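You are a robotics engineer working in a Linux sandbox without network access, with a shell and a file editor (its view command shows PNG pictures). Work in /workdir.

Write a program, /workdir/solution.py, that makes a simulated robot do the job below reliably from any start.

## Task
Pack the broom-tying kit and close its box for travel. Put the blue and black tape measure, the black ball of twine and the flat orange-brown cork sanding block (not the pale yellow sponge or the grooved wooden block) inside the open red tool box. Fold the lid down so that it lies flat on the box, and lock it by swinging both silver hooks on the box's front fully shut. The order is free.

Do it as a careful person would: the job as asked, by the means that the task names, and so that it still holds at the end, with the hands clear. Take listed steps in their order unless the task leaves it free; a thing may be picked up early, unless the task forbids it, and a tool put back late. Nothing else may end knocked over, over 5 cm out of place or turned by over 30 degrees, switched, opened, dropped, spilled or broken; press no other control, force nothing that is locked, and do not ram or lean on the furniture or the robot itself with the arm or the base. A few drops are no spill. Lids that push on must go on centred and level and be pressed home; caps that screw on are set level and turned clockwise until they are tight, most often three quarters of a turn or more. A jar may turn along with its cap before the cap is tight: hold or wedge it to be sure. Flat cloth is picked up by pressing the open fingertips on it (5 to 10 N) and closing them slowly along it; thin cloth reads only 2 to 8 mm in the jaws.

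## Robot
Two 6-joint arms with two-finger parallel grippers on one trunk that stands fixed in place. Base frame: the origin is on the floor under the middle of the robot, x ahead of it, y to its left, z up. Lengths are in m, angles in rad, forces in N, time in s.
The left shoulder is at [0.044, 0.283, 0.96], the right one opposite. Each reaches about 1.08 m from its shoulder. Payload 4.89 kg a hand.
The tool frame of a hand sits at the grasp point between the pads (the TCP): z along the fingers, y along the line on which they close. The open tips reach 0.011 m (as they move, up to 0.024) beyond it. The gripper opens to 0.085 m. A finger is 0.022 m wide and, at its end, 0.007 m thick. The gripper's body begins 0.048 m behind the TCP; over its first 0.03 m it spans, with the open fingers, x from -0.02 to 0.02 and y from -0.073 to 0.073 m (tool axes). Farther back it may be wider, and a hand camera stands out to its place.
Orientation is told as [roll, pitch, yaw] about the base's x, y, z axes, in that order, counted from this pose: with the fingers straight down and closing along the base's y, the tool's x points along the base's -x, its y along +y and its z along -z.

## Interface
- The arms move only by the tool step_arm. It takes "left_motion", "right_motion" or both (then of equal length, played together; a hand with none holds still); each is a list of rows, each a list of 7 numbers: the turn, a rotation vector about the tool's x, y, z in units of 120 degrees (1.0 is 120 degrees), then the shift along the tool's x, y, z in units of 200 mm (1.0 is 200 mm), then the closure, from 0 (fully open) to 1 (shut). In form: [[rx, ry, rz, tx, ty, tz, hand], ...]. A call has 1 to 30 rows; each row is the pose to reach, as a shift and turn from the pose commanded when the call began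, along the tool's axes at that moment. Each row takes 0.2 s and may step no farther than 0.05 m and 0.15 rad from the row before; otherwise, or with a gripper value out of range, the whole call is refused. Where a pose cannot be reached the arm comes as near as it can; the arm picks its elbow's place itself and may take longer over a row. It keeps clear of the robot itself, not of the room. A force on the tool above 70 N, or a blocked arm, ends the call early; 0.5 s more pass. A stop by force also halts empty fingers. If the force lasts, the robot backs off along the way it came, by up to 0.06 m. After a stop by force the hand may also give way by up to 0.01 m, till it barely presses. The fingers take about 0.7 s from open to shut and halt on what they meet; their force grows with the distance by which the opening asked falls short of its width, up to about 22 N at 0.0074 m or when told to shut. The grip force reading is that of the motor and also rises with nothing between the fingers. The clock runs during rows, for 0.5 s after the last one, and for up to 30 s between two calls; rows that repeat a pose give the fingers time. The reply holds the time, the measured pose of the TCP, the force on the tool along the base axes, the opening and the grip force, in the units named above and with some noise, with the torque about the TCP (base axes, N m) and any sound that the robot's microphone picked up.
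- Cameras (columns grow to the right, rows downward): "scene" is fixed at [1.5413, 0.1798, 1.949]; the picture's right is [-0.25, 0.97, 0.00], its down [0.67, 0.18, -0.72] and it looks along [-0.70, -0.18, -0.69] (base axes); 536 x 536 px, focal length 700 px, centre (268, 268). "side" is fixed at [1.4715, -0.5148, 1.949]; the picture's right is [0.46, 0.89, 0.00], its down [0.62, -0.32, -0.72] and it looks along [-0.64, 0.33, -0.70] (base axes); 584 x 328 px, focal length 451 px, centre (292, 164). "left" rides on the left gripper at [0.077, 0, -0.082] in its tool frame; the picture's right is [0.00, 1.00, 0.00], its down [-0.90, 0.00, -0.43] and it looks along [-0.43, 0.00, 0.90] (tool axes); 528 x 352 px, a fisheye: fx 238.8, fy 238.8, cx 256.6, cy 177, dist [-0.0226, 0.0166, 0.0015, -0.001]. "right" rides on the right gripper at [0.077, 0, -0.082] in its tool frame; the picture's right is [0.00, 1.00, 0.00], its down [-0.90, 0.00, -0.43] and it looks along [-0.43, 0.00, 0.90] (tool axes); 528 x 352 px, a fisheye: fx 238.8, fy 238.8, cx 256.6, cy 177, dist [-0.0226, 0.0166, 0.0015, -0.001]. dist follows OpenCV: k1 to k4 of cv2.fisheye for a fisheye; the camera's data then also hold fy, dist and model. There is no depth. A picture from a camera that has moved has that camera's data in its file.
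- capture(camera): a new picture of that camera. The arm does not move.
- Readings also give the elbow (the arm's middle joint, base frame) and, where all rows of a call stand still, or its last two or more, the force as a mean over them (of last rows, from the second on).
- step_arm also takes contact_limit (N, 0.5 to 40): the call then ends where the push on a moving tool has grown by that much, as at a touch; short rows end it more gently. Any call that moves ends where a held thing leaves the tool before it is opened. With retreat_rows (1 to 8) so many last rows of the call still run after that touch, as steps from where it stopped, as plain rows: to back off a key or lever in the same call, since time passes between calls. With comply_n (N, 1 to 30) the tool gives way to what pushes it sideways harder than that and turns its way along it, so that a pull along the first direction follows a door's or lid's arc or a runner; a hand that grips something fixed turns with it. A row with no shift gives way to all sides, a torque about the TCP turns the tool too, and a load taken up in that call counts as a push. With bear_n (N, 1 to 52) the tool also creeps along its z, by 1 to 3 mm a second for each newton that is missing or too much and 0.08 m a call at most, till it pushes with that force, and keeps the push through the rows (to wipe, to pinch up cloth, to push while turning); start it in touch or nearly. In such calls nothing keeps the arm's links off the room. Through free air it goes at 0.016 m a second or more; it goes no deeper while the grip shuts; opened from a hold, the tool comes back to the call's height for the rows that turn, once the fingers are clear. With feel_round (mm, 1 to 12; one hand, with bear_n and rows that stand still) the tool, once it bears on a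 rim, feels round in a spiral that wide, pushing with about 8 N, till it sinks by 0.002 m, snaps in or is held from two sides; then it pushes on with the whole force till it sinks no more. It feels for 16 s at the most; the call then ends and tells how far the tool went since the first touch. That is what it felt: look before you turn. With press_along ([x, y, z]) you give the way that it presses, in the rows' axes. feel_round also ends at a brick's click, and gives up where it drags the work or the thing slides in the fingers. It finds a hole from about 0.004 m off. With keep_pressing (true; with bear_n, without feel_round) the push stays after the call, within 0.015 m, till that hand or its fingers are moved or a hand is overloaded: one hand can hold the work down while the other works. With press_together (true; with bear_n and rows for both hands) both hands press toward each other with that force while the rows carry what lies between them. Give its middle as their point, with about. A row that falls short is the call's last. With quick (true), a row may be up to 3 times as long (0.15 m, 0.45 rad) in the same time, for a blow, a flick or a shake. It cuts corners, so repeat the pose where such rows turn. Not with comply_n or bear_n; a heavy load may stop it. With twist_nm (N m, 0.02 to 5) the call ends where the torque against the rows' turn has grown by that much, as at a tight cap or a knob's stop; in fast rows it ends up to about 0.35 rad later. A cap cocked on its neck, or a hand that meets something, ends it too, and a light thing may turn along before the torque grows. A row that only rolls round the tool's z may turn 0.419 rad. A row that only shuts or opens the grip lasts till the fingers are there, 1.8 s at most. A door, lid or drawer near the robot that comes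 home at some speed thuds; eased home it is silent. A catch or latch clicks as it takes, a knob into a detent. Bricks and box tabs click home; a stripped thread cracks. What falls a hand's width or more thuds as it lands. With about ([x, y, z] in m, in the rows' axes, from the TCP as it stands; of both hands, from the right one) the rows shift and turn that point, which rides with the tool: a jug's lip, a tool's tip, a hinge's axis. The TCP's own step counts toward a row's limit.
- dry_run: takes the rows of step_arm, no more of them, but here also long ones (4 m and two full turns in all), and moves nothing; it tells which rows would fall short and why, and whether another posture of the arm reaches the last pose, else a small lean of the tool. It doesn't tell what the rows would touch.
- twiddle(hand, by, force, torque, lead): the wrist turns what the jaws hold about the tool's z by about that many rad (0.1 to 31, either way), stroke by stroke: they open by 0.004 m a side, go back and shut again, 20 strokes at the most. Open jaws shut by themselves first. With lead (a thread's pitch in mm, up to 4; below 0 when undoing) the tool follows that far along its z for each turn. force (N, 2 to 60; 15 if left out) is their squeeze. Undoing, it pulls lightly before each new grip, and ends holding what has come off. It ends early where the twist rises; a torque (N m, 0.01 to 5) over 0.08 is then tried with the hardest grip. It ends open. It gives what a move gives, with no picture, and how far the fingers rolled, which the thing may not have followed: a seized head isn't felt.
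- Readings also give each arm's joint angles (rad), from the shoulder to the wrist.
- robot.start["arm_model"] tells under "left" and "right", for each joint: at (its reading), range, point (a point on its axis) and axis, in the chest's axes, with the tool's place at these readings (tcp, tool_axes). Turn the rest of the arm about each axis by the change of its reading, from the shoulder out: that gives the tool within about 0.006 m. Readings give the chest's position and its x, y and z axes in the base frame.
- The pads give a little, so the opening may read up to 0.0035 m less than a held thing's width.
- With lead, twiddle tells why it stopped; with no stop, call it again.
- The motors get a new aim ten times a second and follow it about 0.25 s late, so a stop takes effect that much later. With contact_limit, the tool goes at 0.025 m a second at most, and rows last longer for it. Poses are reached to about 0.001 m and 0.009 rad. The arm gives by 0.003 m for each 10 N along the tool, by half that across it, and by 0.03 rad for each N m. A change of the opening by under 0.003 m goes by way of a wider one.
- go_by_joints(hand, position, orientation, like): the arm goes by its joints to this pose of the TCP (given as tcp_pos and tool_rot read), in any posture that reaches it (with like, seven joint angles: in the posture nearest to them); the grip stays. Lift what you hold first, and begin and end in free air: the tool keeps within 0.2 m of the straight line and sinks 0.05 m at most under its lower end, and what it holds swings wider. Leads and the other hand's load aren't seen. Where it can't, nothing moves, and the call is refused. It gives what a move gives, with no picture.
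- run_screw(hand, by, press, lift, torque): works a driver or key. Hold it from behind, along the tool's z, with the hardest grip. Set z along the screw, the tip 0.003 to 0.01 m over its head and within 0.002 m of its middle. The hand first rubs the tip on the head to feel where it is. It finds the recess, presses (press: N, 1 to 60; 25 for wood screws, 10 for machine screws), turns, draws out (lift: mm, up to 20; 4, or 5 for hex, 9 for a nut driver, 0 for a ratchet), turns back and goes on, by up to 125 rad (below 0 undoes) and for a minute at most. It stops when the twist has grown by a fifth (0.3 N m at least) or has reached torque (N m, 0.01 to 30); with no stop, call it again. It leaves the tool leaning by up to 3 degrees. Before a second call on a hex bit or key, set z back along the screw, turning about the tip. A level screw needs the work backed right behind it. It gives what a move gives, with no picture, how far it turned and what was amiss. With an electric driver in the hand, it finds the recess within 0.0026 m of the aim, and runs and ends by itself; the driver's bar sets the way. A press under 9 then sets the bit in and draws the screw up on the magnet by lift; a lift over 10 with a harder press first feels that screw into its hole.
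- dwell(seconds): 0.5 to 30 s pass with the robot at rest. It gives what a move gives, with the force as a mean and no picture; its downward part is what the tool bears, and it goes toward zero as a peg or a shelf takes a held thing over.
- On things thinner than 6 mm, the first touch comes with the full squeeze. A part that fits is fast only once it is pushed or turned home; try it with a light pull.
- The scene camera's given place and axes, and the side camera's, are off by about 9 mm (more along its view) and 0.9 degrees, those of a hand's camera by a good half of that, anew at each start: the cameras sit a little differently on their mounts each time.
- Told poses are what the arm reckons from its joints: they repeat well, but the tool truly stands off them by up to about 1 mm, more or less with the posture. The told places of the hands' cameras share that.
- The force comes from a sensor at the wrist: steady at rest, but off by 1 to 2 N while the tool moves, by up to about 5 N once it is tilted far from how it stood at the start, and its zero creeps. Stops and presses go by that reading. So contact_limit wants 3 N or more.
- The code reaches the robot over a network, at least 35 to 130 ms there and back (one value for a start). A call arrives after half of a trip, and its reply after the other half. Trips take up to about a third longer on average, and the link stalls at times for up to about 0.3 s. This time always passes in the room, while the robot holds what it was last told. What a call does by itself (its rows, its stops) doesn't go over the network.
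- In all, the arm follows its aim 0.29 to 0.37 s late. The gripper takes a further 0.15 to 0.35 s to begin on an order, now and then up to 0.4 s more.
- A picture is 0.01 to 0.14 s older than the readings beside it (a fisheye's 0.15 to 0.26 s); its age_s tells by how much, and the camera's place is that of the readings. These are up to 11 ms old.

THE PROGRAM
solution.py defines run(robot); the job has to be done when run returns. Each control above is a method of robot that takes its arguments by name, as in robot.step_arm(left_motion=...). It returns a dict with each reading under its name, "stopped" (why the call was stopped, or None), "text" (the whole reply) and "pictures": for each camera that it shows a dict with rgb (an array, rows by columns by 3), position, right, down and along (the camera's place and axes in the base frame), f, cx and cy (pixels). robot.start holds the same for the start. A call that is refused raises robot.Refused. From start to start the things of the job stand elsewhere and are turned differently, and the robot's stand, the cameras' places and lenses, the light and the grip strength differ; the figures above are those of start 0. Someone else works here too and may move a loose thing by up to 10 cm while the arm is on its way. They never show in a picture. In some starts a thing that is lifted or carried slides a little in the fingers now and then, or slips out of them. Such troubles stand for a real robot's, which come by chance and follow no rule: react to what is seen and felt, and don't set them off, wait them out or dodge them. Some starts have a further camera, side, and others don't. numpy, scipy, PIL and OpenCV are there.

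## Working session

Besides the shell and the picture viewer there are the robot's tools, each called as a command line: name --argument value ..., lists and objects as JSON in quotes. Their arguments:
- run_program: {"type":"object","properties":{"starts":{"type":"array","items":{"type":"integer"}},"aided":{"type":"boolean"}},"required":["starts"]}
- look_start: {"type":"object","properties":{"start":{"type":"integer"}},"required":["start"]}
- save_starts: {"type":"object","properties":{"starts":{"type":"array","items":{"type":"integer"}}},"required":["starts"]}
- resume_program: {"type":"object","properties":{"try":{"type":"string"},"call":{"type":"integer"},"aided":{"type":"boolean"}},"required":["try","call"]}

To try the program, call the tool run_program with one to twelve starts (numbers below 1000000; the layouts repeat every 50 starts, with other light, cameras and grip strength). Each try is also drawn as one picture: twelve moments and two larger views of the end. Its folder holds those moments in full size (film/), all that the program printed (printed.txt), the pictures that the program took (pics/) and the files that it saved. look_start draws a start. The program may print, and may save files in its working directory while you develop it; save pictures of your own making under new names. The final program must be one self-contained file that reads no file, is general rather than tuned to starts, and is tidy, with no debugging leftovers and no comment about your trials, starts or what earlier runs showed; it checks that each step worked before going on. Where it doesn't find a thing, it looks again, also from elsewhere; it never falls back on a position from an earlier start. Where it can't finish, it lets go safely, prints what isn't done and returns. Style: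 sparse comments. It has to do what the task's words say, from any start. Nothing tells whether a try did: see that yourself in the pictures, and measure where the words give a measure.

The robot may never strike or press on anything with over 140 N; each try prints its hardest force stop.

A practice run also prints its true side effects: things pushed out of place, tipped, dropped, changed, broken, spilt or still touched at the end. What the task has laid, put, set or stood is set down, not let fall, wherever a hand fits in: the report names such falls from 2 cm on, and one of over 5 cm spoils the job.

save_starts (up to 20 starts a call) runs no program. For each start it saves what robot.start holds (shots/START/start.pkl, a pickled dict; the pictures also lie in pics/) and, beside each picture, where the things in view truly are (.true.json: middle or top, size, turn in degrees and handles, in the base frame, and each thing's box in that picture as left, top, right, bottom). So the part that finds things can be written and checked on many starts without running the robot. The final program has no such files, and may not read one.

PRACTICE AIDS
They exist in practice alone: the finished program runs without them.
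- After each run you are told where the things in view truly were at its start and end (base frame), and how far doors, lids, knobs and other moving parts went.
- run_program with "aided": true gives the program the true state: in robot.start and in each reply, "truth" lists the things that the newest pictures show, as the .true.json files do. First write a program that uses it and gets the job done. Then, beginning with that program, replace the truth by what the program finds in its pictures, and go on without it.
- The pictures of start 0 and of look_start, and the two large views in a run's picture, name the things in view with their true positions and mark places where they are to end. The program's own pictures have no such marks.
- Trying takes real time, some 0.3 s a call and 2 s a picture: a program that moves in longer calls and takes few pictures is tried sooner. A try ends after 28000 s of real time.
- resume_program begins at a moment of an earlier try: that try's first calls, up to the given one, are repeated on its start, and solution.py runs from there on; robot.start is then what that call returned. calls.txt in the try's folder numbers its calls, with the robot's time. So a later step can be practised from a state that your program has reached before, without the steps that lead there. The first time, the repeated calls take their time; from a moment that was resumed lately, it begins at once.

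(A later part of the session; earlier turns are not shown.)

View /workdir/view/a.png

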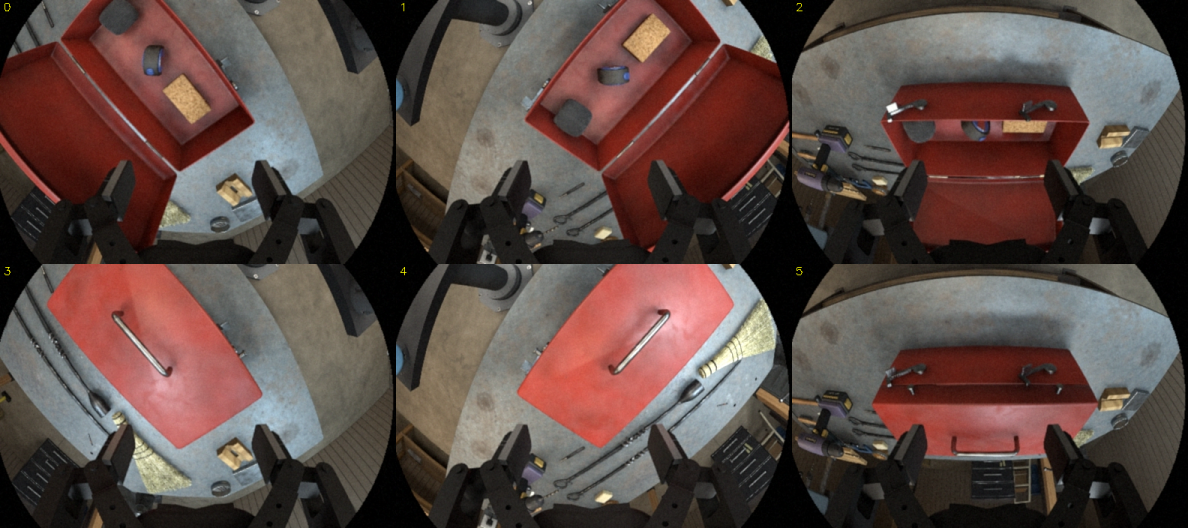

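```bash
cd /workdir; ls; wc -l src/*.py; cat dev/mk.sh; cat src/00_head.py src/10_geometry.py src/20_camera.py
```

```text
dev
pics
runs
shots
solution.py
src
start0
view
   36 src/00_head.py
   60 src/10_geometry.py
  109 src/20_camera.py
   82 src/25_calib.py
  127 src/30_things.py
  204 src/40_finding.py
  125 src/50_arm.py
  201 src/60_planning.py
  303 src/70_job.py
 1247 total
#!/bin/bash
cd /workdir; for f in src/[0-8]*.py $1; do cat $f; echo; echo; done > solution.py
import copy
import functools
import heapq
import itertools

import cv2
import numpy as np
from scipy.optimize import least_squares, minimize
from scipy.spatial import ConvexHull
from scipy.spatial.transform import Rotation

MAX_OPENING = 0.085
WRIST_BEHIND = 0.242
CAMERA_PLACE = np.array([0.077, 0.0, -0.082])
CAMERA_AXES = np.array([[0, 1, 0], [-0.903, 0, -0.43], [-0.43, 0, 0.903]]).T
FISHEYE_FIELD = 1.04
WORK_AREA = ((0.35, -0.8), (0.98, 0.8))
DBG=[]
FOUND=[]
LOG=open('trace.txt','w') if __name__!='lib' else None
def FMT(a):
    if isinstance(a,Thing): return f'{a.name[:4]}/f{FORMS[a.name].index(a.form)} {FMT(a.spot)} s={a.score:.2f}'
    if isinstance(a,Spot): return f'({a.place[0]:.4f},{a.place[1]:.4f},{np.degrees(a.yaw):.1f})'
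    if isinstance(a,np.ndarray): return str(a.round(4).tolist())
    if isinstance(a,(float,np.floating)): return f'{a:.4g}'
    return str(a)
def NOTE(*a):
    if LOG: LOG.write('# '+' '.join(map(FMT,a))+'\n'); LOG.flush()
def TRACE(hand, options):
    r = hand.reply
    extra = [l for l in r['text'].split('\n') if not l.startswith(('left_', 'right_', 'chest', 'clock')) and 'joints allow' not in l]
    print('   ', r['clock'], hand.name[0], r[hand.name + '_tcp_pos'], r[hand.name + '_tool_rot'], 'F', r[hand.name + '_ft_force'], 'w', r[hand.name + '_grip_width'], r[hand.name + '_grasp_force'], options or '', r['stopped'] or '', ' | '.join(extra), file=LOG, flush=True)
LOOKS=[]
def SAVE(hand):
    import pickle
    LOOKS.append((hand.name,hand.opening,hand.load,hand.camera.mount,hand.camera.neutral)); pickle.dump(LOOKS,open('looks.pkl','wb')); NOTE('look',len(LOOKS)-1,hand.name)
# ---------------------------------------------------------------- geometry

TOOL_DOWN = np.diag([-1.0, 1.0, -1.0])
X, Y, Z = np.eye(3)


def vec(*values):
    return np.array(values, float)


def unit(v):
    return v / np.sqrt(v @ v)


def cross(a, b):
    return vec(a[1] * b[2] - a[2] * b[1], a[2] * b[0] - a[0] * b[2], a[0] * b[1] - a[1] * b[0])


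def spin(axis, angle):
    x, y, z = axis
    k = np.array([[0, -z, y], [z, 0, -x], [-y, x, 0]])
    return np.eye(3) + np.sin(angle) * k + (1 - np.cos(angle)) * k @ k


def tool_axes(roll=0.0, pitch=0.0, yaw=0.0):
    return spin(Z, yaw) @ spin(Y, pitch) @ spin(X, roll) @ TOOL_DOWN


def turn_between(a, b):
    return Rotation.from_matrix(a.T @ b).as_rotvec()


def wrap(angle, period=2 * np.pi):
    return (angle + period / 2) % period - period / 2


def corners(low, high):
    return np.array(list(itertools.product(*zip(low, high))), float)


def finger_shift(opening):
    """How far the pads stand forward of where they stand when fully open."""
    side = 0.037 - (MAX_OPENING - opening) / 2
    return np.sqrt(0.0575 ** 2 - side ** 2) - 0.044


def gripper_parts(opening):
    """Convex pieces of the gripper, as corner points in the tool frame."""
    h, s = opening / 2, finger_shift(opening)
    parts = [corners((-0.022, -0.04, -0.09), (0.022, 0.04, -0.048))]
    for side in (1, -1):
        pad = corners((-0.011, h, s - 0.027), (0.011, h + 0.008, s + 0.011))
        back = corners((-0.0075, h + 0.007, s - 0.027), (0.0075, h + 0.014, s + 0.001))
        knuckle = corners((-0.0135, h + 0.003, s - 0.046), (0.0135, h + 0.031, s - 0.028))
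        inner = np.vstack([corners((-0.0195, h + 0.002, s - 0.039), (0.0195, h + 0.013, s - 0.028)),
                           corners((-0.0195, 0.007, -0.082), (0.0195, 0.019, -0.071))])
        outer = np.vstack([corners((-0.0135, h + 0.02, s - 0.046), (0.0135, h + 0.031, s - 0.035)),
                           corners((-0.0135, 0.05, -0.093), (0.0135, 0.061 + 0.19 * h, -0.075))])
        parts += [p * (1, side, 1) for p in (pad, back, knuckle, inner, outer)]
    return parts
# ---------------------------------------------------------------- cameras

class Camera:
    """What is learnt about a hand camera: how it sits on its mount (shift, turn), and the bench's tone in it."""

    def __init__(self):
        self.mount = np.zeros(6)
        self.neutral = np.zeros(3, np.float32)


class View:
    """One picture of a hand camera. `in_front` lists the bodies that ride with the tool and hide a part of it."""

    def __init__(self, picture, camera, in_front):
        self.camera = camera
        self.rgb = np.asarray(picture['rgb']).astype(np.float32)
        self.told_place = np.array(picture['position'], float)
        axes = np.array([picture[k] for k in ('right', 'down', 'along')], float).T
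        self.told_axes = Rotation.from_matrix(axes).as_matrix()
        self.focal = vec(picture['f'], picture.get('fy', picture['f']))
        self.centre = vec(picture['cx'], picture['cy']) - 0.5
        self.dist = np.array(picture['dist'], float)
        self.free = self._unobstructed(in_front)
        self.update()

    def update(self):
        self.place, self.axes = self.frame(self.camera.mount)
        r, g, b = np.log(blur(self.rgb, 0.8) + 6).transpose(2, 0, 1)
        # Brightness, red over green and green over blue, all counted from the bench's.
        self.tone = np.dstack([(r + g + b) / 3, r - g, g - b]) - self.camera.neutral

    def frame(self, mount):
        return (self.told_place + self.told_axes @ mount[:3],
                self.told_axes @ Rotation.from_rotvec(mount[3:]).as_matrix())

    def _bend(self, angle):
        a2, k = angle * angle, self.dist
        return 1 + a2 * (k[0] + a2 * (k[1] + a2 * (k[2] + a2 * k[3])))

    def _pixels(self, local):
        r = np.maximum(np.hypot(local[..., 0], local[..., 1]), 1e-9)
        angle = np.minimum(np.arctan2(r, local[..., 2]), 1.6)
        return local[..., :2] * (angle * self._bend(angle) / r)[..., None] * self.focal + self.centre

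    def _unobstructed(self, bodies):
        rows, cols = np.indices(self.rgb.shape[:2])
        free = np.hypot(cols - self.centre[0], rows - self.centre[1]) < self.focal[0] * FISHEYE_FIELD
        hand = np.zeros(free.shape, np.uint8)
        for body in bodies:
            pixels = self._pixels((body - CAMERA_PLACE) @ CAMERA_AXES)
            cv2.fillConvexPoly(hand, cv2.convexHull(np.round(pixels).astype(np.int32)), 1)
        return (free & (grow(hand, 12) == 0)).astype(np.uint8)

    def project(self, points):
        return self._pixels((points - self.place) @ self.axes)

    def rays(self, points):
        """Directions to the points in the camera's own axes."""
        return (points - self.place) @ self.axes

    def read(self, image, pixels):
        """Values of an image at the pixels (rows by columns by 2), and which of them are in sight."""
        pixels = pixels.astype(np.float32)
        return (cv2.remap(image, pixels, None, cv2.INTER_LINEAR),
                cv2.remap(self.free, pixels, None, cv2.INTER_NEAREST) > 0)

    def sample(self, image, points):
        return self.read(image, self.project(points))

    def past(self, obstacles, centre):
        """This picture, less the parts round the centre where an obstacle stands nearer."""
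        distance, ahead = np.linalg.norm(centre - self.place), unit(centre - self.place)
        across = unit(cross(ahead, self.axes[:, 1]))
        steps = np.array(list(itertools.product(np.arange(-0.078, 0.08, 0.006), repeat=2)))
        points = centre - 0.02 * ahead + steps @ np.array([across, cross(ahead, across)])
        view = copy.copy(self)
        view.free = self.free.copy()
        for x, y in self.project(points[obstacles.hide(self.place, points)]):
            cv2.circle(view.free, (round(x), round(y)), round(1 + 0.005 * self.focal[0] / distance), 0, -1)
        return view

    def outline(self, points, count):
        """Pixels evenly round the outline of a convex body, and the outward direction at each."""
        local = self.rays(points)
        ahead = unit(local.sum(0))
        across = unit(vec(ahead[2], 0, -ahead[0]))
        plane = np.array([across, cross(ahead, across)])
        flat = local @ plane.T / np.maximum(local @ ahead, 0.01)[:, None]
        hull = cv2.convexHull(flat.astype(np.float32))[:, 0]
        hull = np.vstack([hull, hull[:1]])
        run = np.r_[0, np.hypot(*np.diff(hull, axis=0).T).cumsum()]
        at = (np.arange(count) + vec(0.45, 0.55)[:, None]) * run[-1] / count
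        a, b = self._pixels(np.dstack([np.interp(at, run, c) for c in hull.T]) @ plane + ahead)
        normals = (b - a)[:, ::-1] * (1, -1)
        return (a + b) / 2, normals / (np.hypot(*normals.T)[:, None] + 1e-9)


def grow(mask, radius):
    disc = cv2.getStructuringElement(cv2.MORPH_ELLIPSE, (2 * radius + 1,) * 2)
    return cv2.dilate(mask.astype(np.uint8), disc)


def blur(image, sigma):
    return cv2.GaussianBlur(image.astype(np.float32), (0, 0), sigma)


def plane_grid(low, high, height, step):
    xs, ys = np.meshgrid(np.arange(low[0], high[0], step), np.arange(low[1], high[1], step), indexing='ij')
    return np.dstack([xs, ys, np.full_like(xs, height)])
```

```bash
cd /workdir; cat src/25_calib.py src/30_things.py
```

```text
# ---------------------------------------------------------------- calibration on the bench's texture

def bench_texture(view, grid):
    """The picture's fine grain as seen from above, and where it shows a dull surface from near enough."""
    rgb = blur(view.rgb, 0.6) + 4
    dull = (rgb.max(2) / rgb.min(2) < 1.7) & (rgb.mean(2) > 30)
    both, seen = view.sample(np.dstack([np.log(rgb.mean(2)), dull]).astype(np.float32), grid)
    offset = view.place - grid
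    seen &= (both[..., 1] > 0.5) & (np.hypot(offset[..., 0], offset[..., 1]) < 1.3 * offset[..., 2])
    grain = blur(both[..., 0], 0.8) - blur(both[..., 0], 4)
    return np.clip(grain, -0.06, 0.06) * seen, seen


def bench_height(views):
    """The height at which the pictures agree best."""
    def agreement(height):
        grid = plane_grid(*WORK_AREA, height, 0.005)
        maps = [bench_texture(view, grid) for view in views]
        return sum((a * b).sum() / (np.sqrt((a[in_b] ** 2).sum() * (b[in_a] ** 2).sum()) + 0.5)
                   for (a, in_a), (b, in_b) in itertools.combinations(maps, 2))
    return max(np.arange(0.7, 1.0, 0.005), key=agreement)


def peak_offset(three):
    return 0.5 * (three[0] - three[2]) / min(three[0] - 2 * three[1] + three[2], -1e-9)


def bench_matches(views, height, reach):
    """For each pair of pictures, the rays that meet the same patches of the bench."""
    step, half = 0.002, 12
    grid = plane_grid(*WORK_AREA, height, step)
    maps = [bench_texture(view, grid) for view in views]
    clear = [cv2.blur(seen.astype(np.float32), (2 * half + 1,) * 2) > 0.97 for _, seen in maps]
    edge, found = half + reach, []
    for a, b in itertools.combinations(range(len(views)), 2):
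        points, shifts = [], []
        for i, j in edge + 16 * np.argwhere((clear[a] & clear[b])[edge:-edge:16, edge:-edge:16]):
            score = cv2.matchTemplate(maps[b][0][i - edge:i + edge + 1, j - edge:j + edge + 1],
                                      maps[a][0][i - half:i + half + 1, j - half:j + half + 1],
                                      cv2.TM_CCOEFF_NORMED)
            r, c = np.unravel_index(score.argmax(), score.shape)
            if score[r, c] > 0.5 and min(r, c) > 0 and max(r, c) < 2 * reach:
                points.append(grid[i, j])
                shifts.append(step * vec(r - reach + peak_offset(score[r - 1:r + 2, c]),
                                         c - reach + peak_offset(score[r, c - 1:c + 2]), 0))
        if len(points) >= 4:
            found.append((a, views[a].rays(np.array(points)), b, views[b].rays(np.add(points, shifts))))
    return found


def calibrate(views, cameras):
    """Learns the cameras' mounts and tones. Returns the bench's height and how many patches of it agree."""
    def gaps(x, matches):
        frames = [view.frame(x[:-1].reshape(-1, 6)[cameras.index(view.camera)]) for view in views]

        def landing(k, rays):
            place, rays = frames[k][0], rays @ frames[k][1].T
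            return place[:2] + rays[:, :2] * (x[-1] - place[2]) / rays[:, 2:]
        return np.concatenate([landing(a, rays_a) - landing(b, rays_b) for a, rays_a, b, rays_b in matches])

    prior = np.tile([0.005] * 3 + [0.01] * 3, len(cameras))
    x = np.r_[np.concatenate([camera.mount for camera in cameras]), bench_height(views[::2])]
    for reach, scale in ((12, 0.002), (4, 0.0006)):
        matches = bench_matches(views, x[-1], reach)
        if not matches:
            return x[-1], 0
        x = least_squares(lambda x: np.r_[gaps(x, matches).ravel() / scale, x[:-1] / prior],
                          x, loss='cauchy', x_scale=0.005).x
        for camera, mount in zip(cameras, x[:-1].reshape(-1, 6)):
            camera.mount = mount
        for view in views:
            view.update()

    grid = plane_grid(*WORK_AREA, x[-1], 0.005)
    for camera in cameras:
        tones = np.vstack([view.sample(view.tone, grid)[0][bench_texture(view, grid)[1]]
                           for view in views if view.camera is camera])
        # Glare only ever turns the bench bluer.
        camera.neutral = camera.neutral + np.float32([np.median(tones[:, 0]), *np.percentile(tones[:, 1:], 70, axis=0)])
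    for view in views:
        view.update()
    return x[-1], int((np.linalg.norm(gaps(x, matches), axis=1) < 0.0012).sum())
# ---------------------------------------------------------------- the things' shapes

def rod(start, end, radius):
    """Corner points of a round rod along x."""
    angles = np.arange(12) * np.pi / 6
    return np.array([(x, radius * np.cos(a), radius * np.sin(a)) for x in (start, end) for a in angles])


def tray(depth):
    """Corner points of the box's body or lid: a rim at z = 0, and rounded edges at the given depth."""
    radius, angles = 0.013, np.linspace(0, np.pi / 2, 4)
    rings = [(radius, 0)] + [(radius * np.cos(a), depth - np.sign(depth) * radius * (1 - np.sin(a))) for a in angles]
    return np.array([(*((BOX_HALF - radius + r * vec(np.cos(a), np.sin(a))) * sides), z)
                     for r, z in rings for a in angles for sides in itertools.product((-1, 1), repeat=2)])


class Form:
    """One way in which a thing can rest. `grips` lists (direction of closing, height of the grasp point)."""

    def __init__(self, points, grips, tipped=None, round_=False):
        points = points if tipped is None else points @ spin(tipped, np.pi / 2).T
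        low, high = points.min(0), points.max(0)
        self.points = points - vec((low[0] + high[0]) / 2, (low[1] + high[1]) / 2, low[2])
        self.size, self.grips, self.round, self.tipped = high - low, grips, round_, tipped is not None


BLOCK = corners((-0.055, -0.031, 0), (0.055, 0.031, 0.03))
TAPE = np.array([(x, y, z) for y in (-0.016, 0.016) for x, z in
                 [(-0.035, 0), (0.035, 0)] + [(0.036 * np.cos(a), 0.031 + 0.036 * np.sin(a))
                                              for a in np.linspace(0, np.pi, 11)]])
BALL = np.array([(r * np.cos(a), r * np.sin(a), 0.035 + side * z) for a in np.arange(20) * np.pi / 10
                 for r, z in ((0.0378, 0.008), (0.0365, 0.022), (0.033, 0.031), (0.028, 0.035)) for side in (1, -1)])
LENGTHWISE, CROSSWISE = 0.0, np.pi / 2

FORMS = {
    'sanding block': [Form(BLOCK, [(CROSSWISE, 0.022)]),
                      Form(BLOCK, [(CROSSWISE, 0.04)], tipped=X),
                      Form(BLOCK, [(LENGTHWISE, 0.085)], tipped=Y)],
    'tape measure': [Form(TAPE, [(CROSSWISE, 0.038), (CROSSWISE, 0.054), (LENGTHWISE, 0.027)]),
                     Form(TAPE, [(LENGTHWISE, 0.022), (CROSSWISE, 0.022)], tipped=X)],
    'ball of twine': [Form(BALL, [(a, 0.034) for a in np.arange(12) * np.pi / 12], round_=True),
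                      Form(BALL, [(LENGTHWISE, 0.036), (CROSSWISE, 0.036)], tipped=X)],
}

# The box's frame: under the middle of its bottom, x toward the hinge.
BOX_HALF = vec(0.1, 0.2)
BOX_HEIGHT, BOX_WALL, BOX_FLOOR = 0.12, 0.004, 0.004
BOX_BODY = tray(-BOX_HEIGHT) + BOX_HEIGHT * Z
HINGE, LID_LENGTH, LID_DEPTH, LID_OPEN = vec(0.102, 0, 0.12), 0.202, 0.045, np.radians(105)
LID = tray(LID_DEPTH) - HINGE[0] * X
HOOK_PIVOTS, HOOK_OPEN = (vec(-0.106, -0.12, 0.085), vec(-0.106, 0.12, 0.085)), np.radians(60)
HOOK = (corners((-0.006, -0.0125, -0.011), (0.006, 0.011, 0.066)), corners((-0.022, -0.0125, 0.044), (0, -0.008, 0.062)))

# The cordless drill that stands among the things; its frame is on the bench, x along the bit.
DRILL_AXIS = vec(0, 0, 0.198)
DRILL_HOUSING = rod(-0.0755, 0.055, 0.029) + DRILL_AXIS
DRILL_CHUCK = np.vstack([rod(0.055, 0.077, 0.025), rod(0.077, 0.125, 0.021)]) + DRILL_AXIS
DRILL_BIT = rod(0.125, 0.2, 0.004) + DRILL_AXIS
DRILL_GRIP = corners((-0.035, -0.017, 0.068), (0.035, 0.017, 0.175))
DRILL_BATTERY = np.vstack([corners((-0.048, -0.038, 0), (0.06, 0.038, 0.048)),
                           corners((-0.045, -0.034, 0.048), (0.052, 0.034, 0.068))])


class Spot:
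    """Where a thing stands: a place and a turn about the vertical."""

    def __init__(self, x, y, yaw, z):
        self.place, self.yaw, self.axes = vec(x, y, z), yaw, spin(Z, yaw)

    def out(self, points):
        return points @ self.axes.T + self.place

    def into(self, points):
        return (points - self.place) @ self.axes


def inside(box, points, margin=0.0):
    return bool((np.abs(box.into(points)[..., :2]) < BOX_HALF - margin).all())


def swung_lid(points, angle):
    return HINGE + points @ spin(Y, angle).T


class Solid:
    """A convex body, kept as the planes that touch it from 26 sides."""
    SIDES = np.array([unit(vec(*side)) for side in itertools.product((-1, 0, 1), repeat=3) if any(side)])

    def __init__(self, points, axes=np.eye(3), radius=0.0):
        self.normals = self.SIDES @ axes.T
        self.offsets = (points @ self.normals.T).max(0) + radius


class Obstacles:
    def __init__(self, solids):
        self.planes = np.float32([np.c_[solid.normals, -solid.offsets] for solid in solids]).reshape(-1, 4)

    def distances(self, points):
        """From each point to the nearest solid; negative inside one."""
        flat = np.ones((4, points.size // 3), np.float32)
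        flat[:3] = points.reshape(-1, 3).T
        return (self.planes @ flat).reshape(-1, len(Solid.SIDES), flat.shape[1]).max(1).min(0).reshape(points.shape[:-1])

    def hide(self, eye, points):
        """Which of the points can't be seen from the eye."""
        start = (self.planes @ np.r_[eye, 1]).reshape(-1, len(Solid.SIDES), 1)
        rate = (self.planes[:, :3] @ (points - eye).T).reshape(-1, len(Solid.SIDES), len(points)) + 1e-9
        enter = np.where(rate < 0, -start / rate, 0).max(1)
        return (enter < np.where(rate > 0, -start / rate, 1).min(1).clip(0, 1)).any(0)

    def clearance(self, spheres, pose):
        return (self.distances(spheres[:, :3] @ pose[1].T + pose[0]) - spheres[:, 3]).min()


def box_solids(box, lid_angle):
    (x, y), w = BOX_HALF, BOX_WALL
    walls = [corners((x - w, -y, 0), (x, y, BOX_HEIGHT)), corners((-x, y - w, 0), (x, y, BOX_HEIGHT))]
    parts = walls + [wall * (-1, -1, 1) for wall in walls]
    swing = spin(X, HOOK_OPEN)
    hooks = [Solid(box.out(pivot + part @ swing.T), box.axes @ swing) for pivot in HOOK_PIVOTS for part in HOOK]
    lid = Solid(box.out(swung_lid(LID, lid_angle)), box.axes @ spin(Y, lid_angle))
    return [Solid(box.out(part), box.axes) for part in parts] + hooks + [lid]


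def drill_solids(drill):
    parts = (DRILL_HOUSING, DRILL_CHUCK, DRILL_BIT, DRILL_GRIP, DRILL_BATTERY)
    return [Solid(drill.out(part), drill.axes, 0.003) for part in parts] if drill else []
```

```bash
cd /workdir; cat src/40_finding.py
```

```text
# ---------------------------------------------------------------- finding things in the pictures

def ramp(values, low, high):
    return np.clip((values - low) / (high - low), 0, 1)


def redness(tone):
    return ramp(tone[..., 1], 0.2, 0.5) * ramp(tone[..., 2] - 0.5 * tone[..., 1], 0.1, -0.05)


def purpleness(tone):
    return ramp(tone[..., 1] - tone[..., 2], 0.1, 0.2) * ramp(tone[..., 2], -0.05, -0.12) * ramp(tone[..., 1], 0.35, 0.25)


def corkness(tone):
    return ramp(tone[..., 1] + tone[..., 2], 0.15, 0.4) * ramp(tone[..., 2], 0.05, 0.2) * ramp(tone[..., 0], -0.5, -0.1)


def blueness(tone):
    return ramp(-tone[..., 1] - tone[..., 2], 0.25, 0.55) * ramp(-tone[..., 2], 0.12, 0.3)


def darkness(tone):
    return ramp(-tone[..., 0], 0.15, 0.9) * ramp(tone[..., 1], 0.3, 0.15)


def drop_in(measure):
    return lambda inside, outside: measure(inside) - measure(outside)


def soften(step, scale):
    return step / (np.abs(step) + scale)


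def dark_edge(inside, outside):
    step = outside - inside
    colour = np.abs(step[..., 1]) * redness(outside) + np.maximum(step[..., 1] + step[..., 2] - 0.1, 0) * 0.5
    return soften(step[..., 0] * (1 - redness(outside)) + colour, 0.15) * ramp(inside[..., 1], 0.6, 0.3)


def red_edge(inside, outside):
    return soften(inside[..., 1] - outside[..., 1], 0.6) * redness(inside)


def cork_edge(inside, outside):
    step = inside - outside
    return soften(step[..., 2] + step[..., 1] * (1 - 2 * redness(outside)) + 0.2 * np.abs(step[..., 0]), 0.15)


def edge_score(views, bodies, width, count=48):
    """How well the outlines of the bodies, each (points, edge measure), lie on edges in the pictures."""
    total, seen = 0.0, 0.0
    for points, measure in bodies:
        tones, in_sight = [], []
        middle = points.mean(0)
        for view in views:
            pixels, normals = view.outline(points, count)
            normals *= width * max(1, 0.33 / np.linalg.norm(middle - view.place))
            tone, free = view.read(view.tone, np.array([pixels - normals, pixels + normals]))
            tones.append(tone)
            in_sight.append(free.all(0))
        in_sight = np.concatenate(in_sight)
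        total += measure(*np.concatenate(tones, 1))[in_sight].sum()
        seen += in_sight.sum()
    return total / (seen + 0.15 * count * len(bodies))


def fit(views, bodies, start, stages, turns=True):
    """Moves a spot till the bodies' outlines lie on edges. `stages` lists (edge width in pixels, step in m)."""
    span = max(np.abs(points[:, :2]).max() for points, _ in bodies)
    x, z, n = vec(*start.place[:2], start.yaw * span), start.place[2], 3 if turns else 2

    def spot(part):
        return Spot(*part[:2], part[2] / span if turns else 0.0, z)

    def misfit(part, width):
        at = spot(part)
        return -edge_score(views, [(at.out(points), measure) for points, measure in bodies], width)

    for width, step in stages:
        best = minimize(misfit, x[:n], (width,), 'Nelder-Mead', options=dict(
            initial_simplex=x[:n] + step * np.vstack([np.zeros(n), np.eye(n)]), xatol=step / 10, fatol=1, maxfev=80))
        x[:n] = best.x
    return spot(x), -best.fun


def consensus(views, measure, grid):
    """At each point of the grid, how strongly the pictures that show it agree on the measure."""
    total, count = 0.0, 0.0
    for view in views:
        tone, seen = view.sample(view.tone, grid)
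        total, count = total + measure(tone) * seen, count + seen
    return total / np.maximum(count, min(2, len(views)))


def peaks(score, grid, radius, floor, most):
    top = (score >= cv2.dilate(score, np.ones((2 * radius + 1,) * 2))) & (score > floor)
    return grid[top][np.argsort(-score[top])][:most]


def box_bodies(lid_angle):
    return [(BOX_BODY, red_edge), (swung_lid(LID, lid_angle), red_edge)]


def find_box(views, bench, lid_angle):
    grid = plane_grid(*WORK_AREA, bench + BOX_HEIGHT / 2, 0.005)
    count, labels, stats, _ = cv2.connectedComponentsWithStats((consensus(views, redness, grid) > 0.75).astype(np.uint8))
    if count < 2:
        return None, 0.0
    points = grid[labels == 1 + stats[1:, cv2.CC_STAT_AREA].argmax()]
    x, y = np.percentile(points[:, 0], 3) + BOX_HALF[0], np.median(points[:, 1])
    return max((fit(views, box_bodies(lid_angle), Spot(x, y, yaw, bench), ((12, 0.02), (4, 0.005), (1.5, 0.002)))
                for yaw in (-0.25, 0, 0.25)), key=lambda found: found[1])


def find_drill(views, bench):
    grid = plane_grid(*WORK_AREA, bench + DRILL_AXIS[2], 0.005)
    bodies = [(DRILL_HOUSING, drop_in(purpleness)), (DRILL_CHUCK, dark_edge), (DRILL_BATTERY, dark_edge)]
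    found = [fit(views, bodies, Spot(x, y, yaw, bench), ((6, 0.015), (3, 0.005)))
             for x, y, _ in peaks(blur(consensus(views, purpleness, grid), 5), grid, 15, 0.15, 1)
             for yaw in np.arange(8) * np.pi / 4]
    drill, score = max(found, key=lambda found: found[1], default=(None, 0.0))
    return (drill, score) if score > 0.25 else (None, 0.0)


class Thing:
    def __init__(self, name, form, spot, score=0.0):
        self.name, self.form, self.spot, self.score = name, form, spot, score
        self.points = spot.out(form.points)
        self.centre = spot.place + form.size[2] / 2 * Z
        self.solid = Solid(self.points, spot.axes)


def apart(a, b):
    """How far any corner of a thing differs between two findings."""
    return np.linalg.norm(a.centre - b.centre if a.form.round else a.points - b.points, axis=-1).max()


def clear_views(views, obstacles, place):
    """The nearest pictures in which a thing standing at the place would be well in sight."""
    clear = []
    for view in sorted(views, key=lambda view: np.linalg.norm(view.place - place)):
        if len(clear) < 5 and np.linalg.norm(view.place - place) < 0.65:
            view = view.past(obstacles, place + 0.03 * Z)
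            if view.read(view.tone, view.outline(place + 0.8 * BALL, 24)[0][None])[1].mean() > 0.55:
                clear.append(view)
    return clear


def colour_match(name, views, points):
    """From 0 to 1: how well what lies within the outline is coloured like the named thing."""
    tones = [np.zeros((1, 3))]
    for view in views:
        pixels, _ = view.outline(points, 48)
        tone, seen = view.read(view.tone, np.linspace(pixels.mean(0), pixels, 14)[2:-1])
        tones.append(tone[seen])
    cork, blue, dark, red = (f(np.concatenate(tones)).mean() for f in (corkness, blueness, darkness, redness))
    DBG[:] = [round(float(x), 2) for x in (cork, blue, dark, red)]
    if name == 'sanding block':
        return ramp(cork, 0.35, 0.8)
    plain = ramp(cork + red, 0.4, 0.15) * ramp(dark, 0.03, 0.15)
    return plain * (ramp(blue, 0.0, 0.04) if name == 'tape measure' else ramp(blue, 0.1, 0.03))


def edge_of(name):
    return cork_edge if name == 'sanding block' else dark_edge


def fit_thing(name, form, views, start):
    spot, score = fit(views, [(form.points, edge_of(name))], start, ((4, 0.008), (2, 0.003)), not form.round)
    return Thing(name, form, spot, score * colour_match(name, views, spot.out(form.points)))


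def search_at(name, form, views, place):
    spots = [Spot(place[0] + dx, place[1] + dy, yaw, place[2])
             for dx, dy in itertools.product((-0.012, 0, 0.012), repeat=2)
             for yaw in np.arange(1 if form.round else 8) * np.pi / 8]
    spots.sort(key=lambda spot: -edge_score(views, [(spot.out(form.points), edge_of(name))], 5, 32))
    return max((fit_thing(name, form, views, spot) for spot in spots[:3]), key=lambda thing: thing.score)


def likely_places(name, views, bench, obstacles, area):
    grid = plane_grid(*area, bench + 0.025, 0.005)
    if name == 'sanding block':
        score = blur(consensus(views, corkness, grid), 4)
    elif name == 'tape measure':
        score = 5 * blur(consensus(views, blueness, grid), 4)
    else:
        dark = consensus(views, darkness, grid)
        score = blur(dark, 3) - blur(dark, 12)
    return peaks(score * (obstacles.distances(grid) > 0.008), grid, 7, 0.04, 6)


def find_thing(name, views, box, obstacles, area, forms):
    """The best match for the named thing within the area, on the bench or in the box."""
    found = []
    for place in likely_places(name, views, box.place[2], obstacles, area):
        place[2] = box.place[2] + BOX_FLOOR * inside(box, place)
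        clear = clear_views(views, obstacles, place)
        found += [search_at(name, form, clear, place) for form in forms if clear]
    found = [thing for thing in found if obstacles.distances(thing.centre) > 0.005
             and (area[0] < thing.centre[:2]).all() and (thing.centre[:2] < area[1]).all()]
    FOUND[:] = found
    return max(found, key=lambda thing: thing.score - 0.05 * thing.form.tipped, default=None)
```

```bash
cd /workdir; cat src/50_arm.py src/60_planning.py
```

```text
# ---------------------------------------------------------------- arms

class Chain:
    """Kinematics of one arm, from the robot's own arm model."""
    JOINTS = [0, 1, 3, 4, 5, 6]
    RAISED = vec(0, -0.1, 1.35, 1.45, np.pi / 2, 0)

    def __init__(self, model, chest):
        self.at, limits, self.points, self.axes = (
            np.array(model[key], float)[self.JOINTS] for key in ('at', 'range', 'point', 'axis'))
        self.low = np.maximum(limits[:, 0] + 0.1, (-9, -9, 0.3, -9, 0.3, -9))
        self.high = np.minimum(limits[:, 1] - 0.1, (9, 9, 9, 9, np.pi - 0.3, 9))
        self.points += chest
        self.axes /= np.linalg.norm(self.axes, axis=1, keepdims=True)
        self.tcp = np.array(model['tcp']) + chest
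        self.tool = Rotation.from_matrix(np.array(model['tool_axes']).T).as_matrix()

    def forward(self, q):
        """The tool's pose, and a point on each joint's axis with that axis."""
        turn, shift, points, axes = np.eye(3), np.zeros(3), [], []
        for point, axis, angle in zip(self.points, self.axes, q - self.at):
            points.append(turn @ point + shift)
            axes.append(turn @ axis)
            turn = turn @ spin(axis, angle)
            shift = points[-1] - turn @ point
        return (turn @ self.tcp + shift, turn @ self.tool), np.array(points), np.array(axes)

    def within_reach(self, pose):
        return np.linalg.norm(pose[0] - WRIST_BEHIND * pose[1][:, 2] - self.points[0]) < 0.915

    def inverse(self, pose, q=None):
        """Joint angles that reach the pose with some play at every joint, or None."""
        if not self.within_reach(pose):
            return None
        q = vec(0, 0.3, 1.5, 1.3, np.pi / 2, 0) if q is None else q
        for _ in range(20):
            (place, tool), points, axes = self.forward(q)
            error = np.r_[pose[0] - place, 0.3 * tool @ turn_between(tool, pose[1])]
            if np.abs(error).max() < 3e-4:
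                return q if self.low[5] < q[5] < self.high[5] else None
            jacobian = np.vstack([np.cross(axes, place - points).T, 0.3 * axes.T])
            change = jacobian.T @ np.linalg.solve(jacobian @ jacobian.T + 1e-4 * np.eye(6), error)
            q = q + change / max(1, np.abs(change[:5]).max() / 0.5)
            q = np.r_[np.clip(q, self.low, self.high)[:5], wrap(q[5])]
        return None

    def follow(self, way):
        """Joint angles for each of the poses, if the arm can go through them without a flip."""
        joints = []
        for pose in way:
            q = self.inverse(pose, joints[-1] if joints else None)
            if q is None or joints and np.abs(q - joints[-1]).max() > 1.5:
                return None
            joints.append(q)
        return joints

    def raised(self, q, share):
        """The posture q, drawn up and in by that share."""
        return q + share * (self.RAISED - q) * (0, 1, 1, 1, 1, 0)

    def links(self, q):
        """The tool's pose, and the arm's bends from the elbow to the wrist."""
        pose, points, _ = self.forward(q)
        return pose, np.array([*points[2:5], pose[0] - WRIST_BEHIND * pose[1][:, 2]])


def interpolate(start, way, step, turn):
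    poses = []
    for (p0, r0), (p1, r1) in zip([start] + way, way):
        swing = turn_between(r0, r1)
        n = max(1, int(np.ceil(max(np.linalg.norm(p1 - p0) / step, np.linalg.norm(swing) / turn))))
        poses += [(p0 + (p1 - p0) * k / n, r0 @ Rotation.from_rotvec(swing * k / n).as_matrix())
                  for k in range(1, n + 1)]
    return poses


class Hand:
    def __init__(self, robot, name):
        self.robot, self.name, self.reply = robot, name, robot.start
        self.chain = Chain(robot.start['arm_model'][name], np.array(robot.start['chest position']))
        self.camera = Camera()
        self.closure = float(np.clip(1 - self.opening / MAX_OPENING, 0, 1))
        self.load = None

    def reading(self, key):
        return np.array(self.reply[f'{self.name}_{key}'], float)

    @property
    def pose(self):
        return self.reading('tcp_pos'), tool_axes(*self.reading('tool_rot'))

    @property
    def joints(self):
        return self.reading('joint angles')[Chain.JOINTS]

    @property
    def opening(self):
        return float(self.reading('grip_width'))

    def play(self, poses, **options):
        """Runs through the poses, one a row. False if the arm was stopped or fell short."""
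        place, axes = self.pose
        for i in range(0, len(poses), 24):
            part = poses[i:i + 24]
            rows = [np.r_[turn_between(axes, r) / np.radians(120), (p - place) @ axes / 0.2, self.closure].tolist()
                    for p, r in part]
            self.reply = self.robot.step_arm(**{self.name + '_motion': rows}, **options)
            TRACE(self, options)
            if self.reply['stopped'] or 'out of reach' in self.reply['text']:
                return False
            place, axes = part[-1]
        return True

    def move(self, way, step=0.035, turn=0.12, **options):
        poses = interpolate(self.pose, list(way), step, turn)
        return self.play(poses + poses[-1:], **options)

    def set_opening(self, width):
        self.closure = float(np.clip(1 - width / MAX_OPENING, 0, 1))
        self.play([self.pose] * 4)

    def look(self):
        picture = self.robot.capture(camera=self.name)['pictures'][self.name]
        SAVE(self)
        return View(picture, self.camera, gripper_parts(self.opening) + ([] if self.load is None else [self.load]))
# ---------------------------------------------------------------- planning

OVER_RIM = (BOX_HEIGHT + 0.03) * Z
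RELEASE = 0.014
TILTS = np.radians([0, 7, -7, 14, -14, 21, -21, 30, -30, 42, -42])


def spheres_of(points):
    """Spheres (x, y, z, radius) of no size all over the surface that the points span."""
    ends = points[ConvexHull(points).simplices]
    every = np.vstack([points, np.linspace(ends, np.roll(ends, 1, axis=1), 9).reshape(-1, 3)])
    first = np.unique(np.round(every / 0.014), axis=0, return_index=True)[1]
    kept = every[np.union1d(first, np.arange(len(points)))]
    return np.c_[kept, np.zeros(len(kept))]


@functools.lru_cache(None)
def hand_spheres(millimetres):
    """The hand at that opening, in the tool frame."""
    camera = corners((0.064, -0.016, -0.114), (0.097, 0.016, -0.078))
    bracket = corners((0.03, -0.016, -0.122), (0.085, 0.016, -0.103))
    socket = corners((-0.052, -0.016, -0.118), (-0.03, 0.016, -0.08))
    base = rod(0.082, 0.11, 0.041) @ spin(Y, np.pi / 2).T
    wrist = [(0, 0, -z, 0.042) for z in np.arange(0.12, WRIST_BEHIND, 0.02)]
    parts = gripper_parts(millimetres / 1000) + [camera, bracket, socket, base]
    return np.vstack([spheres_of(part) for part in parts] + [wrist])


def body_of(opening, load=None):
    spheres = hand_spheres(round(opening * 1000))
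    return spheres if load is None else np.vstack([spheres, spheres_of(load)])


def lowest(body, pose):
    return pose[0][2] + (body[:, :3] @ pose[1][2] - body[:, 3]).min()


def shifted(pose, shift):
    return pose[0] + shift, pose[1]


def arm_clearance(obstacles, hand, q):
    bends = hand.chain.links(q)[1]
    housings = np.linspace(1.2 * bends[1:3] - 0.2 * bends[2:], 1.2 * bends[2:] - 0.2 * bends[1:3], 9)
    return obstacles.distances(np.vstack([*housings, np.linspace(bends[0], bends[1], 14)])).min() - 0.048


def arm_solids(hand):
    (place, axes), bends = hand.chain.links(hand.joints)
    return [Solid(bends[i:i + 2], radius=0.09) for i in range(3)] + [Solid(np.array([bends[3], place]), axes, 0.1)]


def joint_steps(stops):
    steps = []
    for a, b in zip(stops, stops[1:]):
        count = np.ceil((np.abs(b - a) / (0.04, 0.04, 0.04, 0.06, 0.06, 0.11)).max())
        steps += list(np.linspace(a, b, int(count) + 1)[1:])
    return steps


def find_route(hand, goal, body, obstacles, floor):
    """Poses that take the hand to the joint angles `goal`, rising on the way no more than it must."""
    def room(q):
        pose = hand.chain.forward(q)[0]
        return min(obstacles.clearance(body, pose), lowest(body, pose) - floor, arm_clearance(obstacles, hand, q))

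    start = hand.joints
    first, last = (min(room(q), 0.02) - 0.004 for q in (start, goal))
    for up, down in sorted(itertools.product((0, 0.15, 0.35, 0.6, 1), repeat=2), key=sum):
        steps = joint_steps([start, hand.chain.raised(start, up), hand.chain.raised(goal, down), goal])
        if all(room(q) > min(0.02, first + 0.002 * i, last + 0.002 * (len(steps) - 1 - i)) for i, q in enumerate(steps)):
            return [hand.chain.forward(q)[0] for q in steps]
    return None


def tightness(room):
    return 0.02 / (np.clip(room, -0.002, 0.025) + 0.004) - 0.02 / 0.029


class Grasp:
    """A way to grip a thing. The jaws turn the thing by `skew` as they shut."""

    def __init__(self, thing, direction, height, side, tilt, slide, skew, spare):
        form, yaw = thing.form, thing.spot.yaw + direction + skew + side * np.pi / 2
        self.thing, self.tilt, self.turn = thing, tilt, -direction - side * np.pi / 2
        self.width = np.ptp(form.points @ spin(Z, direction)[:, 0])
        self.opening = min(self.width / np.cos(skew) + 0.035 * abs(np.tan(skew)) + spare, MAX_OPENING)
        place = thing.spot.place + spin(Z, yaw - skew) @ vec(slide, 0, height)
        pose = place, tool_axes(0, tilt, yaw)
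        self.pose = shifted(pose, Z * max(0, thing.spot.place[2] + 0.005 - lowest(body_of(self.width), pose)))
        self.load = (thing.points - self.pose[0]) @ spin(Z, skew).T @ self.pose[1]
        self.way_out, self.room = None, 0.0

    def find_way_out(self, obstacles):
        """Poses that lead from here out into free air, for the open hand as for the lifted thing."""
        body, cargo, itself = body_of(self.opening), spheres_of(self.load), Obstacles([self.thing.solid])
        beside = min(itself.clearance(body, self.pose), 0.008) - 0.001
        around = min(obstacles.clearance(cargo, self.pose), 0.01) - 0.002
        above = self.thing.spot.place[2] + max(self.thing.form.size[2] + 0.025, 0.09)
        way, heading, closing = [self.pose], -self.pose[1][:, 2], self.pose[1][:, 1]
        directions = np.array([heading, Z] + [spin(Z, a) @ spin(closing, lean) @ Z
                                              for lean in (0.5, 1.1) for a in np.arange(8) * np.pi / 4])
        while len(way) < 20:
            options = []
            for direction in directions[np.argsort(-directions @ (heading + Z))]:
                ahead = shifted(way[-1], 0.015 * direction)
                if itself.clearance(body, ahead) > beside:
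                    room, load_room = obstacles.clearance(body, ahead), obstacles.clearance(cargo, ahead)
                    if room > 0 and load_room > around:
                        worth = min(room, 0.025) + 0.3 * min(load_room, 0.025) + 0.005 * direction @ (heading + Z)
                        options.append((worth, room, load_room, ahead, direction))
                        if min(room, load_room) > 0.022:
                            break
            if not options:
                return
            _, room, load_room, ahead, heading = max(options, key=lambda option: option[0])
            way.append(ahead)
            self.room = min(self.room, room)
            if min(room, load_room) > 0.022 and lowest(body, ahead) > above:
                self.way_out = way
                return


def grasp_choices(thing):
    """Yields (awkwardness, arguments of Grasp)."""
    form = thing.form
    for rank, (direction, height) in enumerate(form.grips):
        reach = 0 if form.round else 0.3 * (np.ptp(form.points @ spin(Z, direction)[:, 1]) - 0.03)
        width = np.ptp(form.points @ spin(Z, direction)[:, 0])
        skews = [0] + [a for a in (0.22, -0.22, 0.45, -0.45) if width < 0.075 - 0.05 * abs(a) and not form.round]
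        spares = [0.024] + [0.012] * int(width < 0.068)
        for side, tilt, slide, skew, spare in itertools.product((-1, 1), TILTS, {0, reach, -reach}, skews, spares):
            cost = 1.5 * tilt ** 2 + 20 * abs(slide) + 3 * abs(skew) + 0.5 * (spare < 0.02)
            yield cost + 0.3 * rank * (not form.round), (thing, direction, height, side, tilt, slide, skew, spare)


def plan_place(hand, grasp, box, obstacles, keep_free):
    """The cost and the pose of the best place in the box for the gripped thing, standing as it stood.
    A stretch `keep_free` long is left at the box's right end, which both arms reach, for what is still to come."""
    fingers, cargo = body_of(min(grasp.width + RELEASE, MAX_OPENING)), spheres_of(grasp.load)
    options = []
    for yaw in box.yaw + np.arange(16) * np.pi / 8:
        axes = tool_axes(0, grasp.tilt, yaw)
        points = grasp.load @ axes.T
        foot = vec(*(points.min(0) + points.max(0))[:2] / 2, points[:, 2].min())
        for x, y in itertools.product(np.arange(-0.045, 0.05, 0.015), np.arange(-0.14, 0.15, 0.02)):
            pose = box.out(vec(x, y, BOX_FLOOR)) - foot, axes
            if hand.chain.within_reach(shifted(pose, OVER_RIM)):
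                free = box.into(points + pose[0])[:, 1].min() + BOX_HALF[1]
                crowding = 25 * max(keep_free - free, 0) + 2 * max(keep_free + 0.05 - free, 0) if keep_free else 0
                options.append((crowding + 0.3 * abs(y) + abs(x), pose))
    best = np.inf, None
    for cost, pose in sorted(options, key=lambda option: option[0]):
        if cost > best[0]:
            break
        room = obstacles.clearance(cargo, pose) - 0.004
        if room > 0.002 and cost + tightness(room) < best[0]:
            room = min(room, obstacles.clearance(fingers, pose))
            if room > 0.002 and cost + tightness(room) < best[0]:
                joints = hand.chain.follow([pose, shifted(pose, OVER_RIM)])
                if joints and min(arm_clearance(obstacles, hand, q) for q in joints) > 0.015:
                    best = cost + tightness(room), pose
    return best


def plan_pick(hands, thing, obstacles, place_cost):
    """The cost, the hand and the grasp that suit best. Each choice is looked into only while it may yet win."""
    def closer_looks(cost, choice, hand):
        grasp = grasps[choice] = grasps.get(choice) or Grasp(*choice)
        body = body_of(grasp.opening)
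        if not hand.chain.within_reach(grasp.pose) or itself.clearance(body, grasp.pose) < 0.001:
            return
        if not grasp.way_out:
            grasp.room = obstacles.clearance(body, grasp.pose)
        if grasp.room < 0:
            return
        yield cost + tightness(grasp.room), None
        q = hand.chain.inverse(grasp.pose)
        if q is None or arm_clearance(obstacles, hand, q) < 0:
            return
        cost += 0.06 * abs(q[5] - hand.joints[5]) + 0.4 * (hand is not hands[0])
        yield cost + tightness(min(grasp.room, arm_clearance(obstacles, hand, q))), None
        if not grasp.way_out:
            grasp.find_way_out(obstacles)
        joints = grasp.way_out and hand.chain.follow(grasp.way_out[::-2])
        room = min(grasp.room, *(arm_clearance(obstacles, hand, q) for q in [q] + joints)) if joints else -1
        if room > 0:
            cost += tightness(room)
            yield cost, None
            yield cost + place_cost(hand, grasp), (hand, grasp)

    itself, grasps, order = Obstacles([thing.solid]), {}, itertools.count()
    queue = sorted((cost, next(order), None, closer_looks(cost, choice, hand))
                   for cost, choice in grasp_choices(thing) for hand in hands)
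    while queue and queue[0][0] < np.inf:
        cost, _, result, looks = heapq.heappop(queue)
        if result:
            return (cost, *result)
        for cost, result in itertools.islice(looks, 1):
            heapq.heappush(queue, (cost, next(order), result, looks))
    return np.inf, None, None
```

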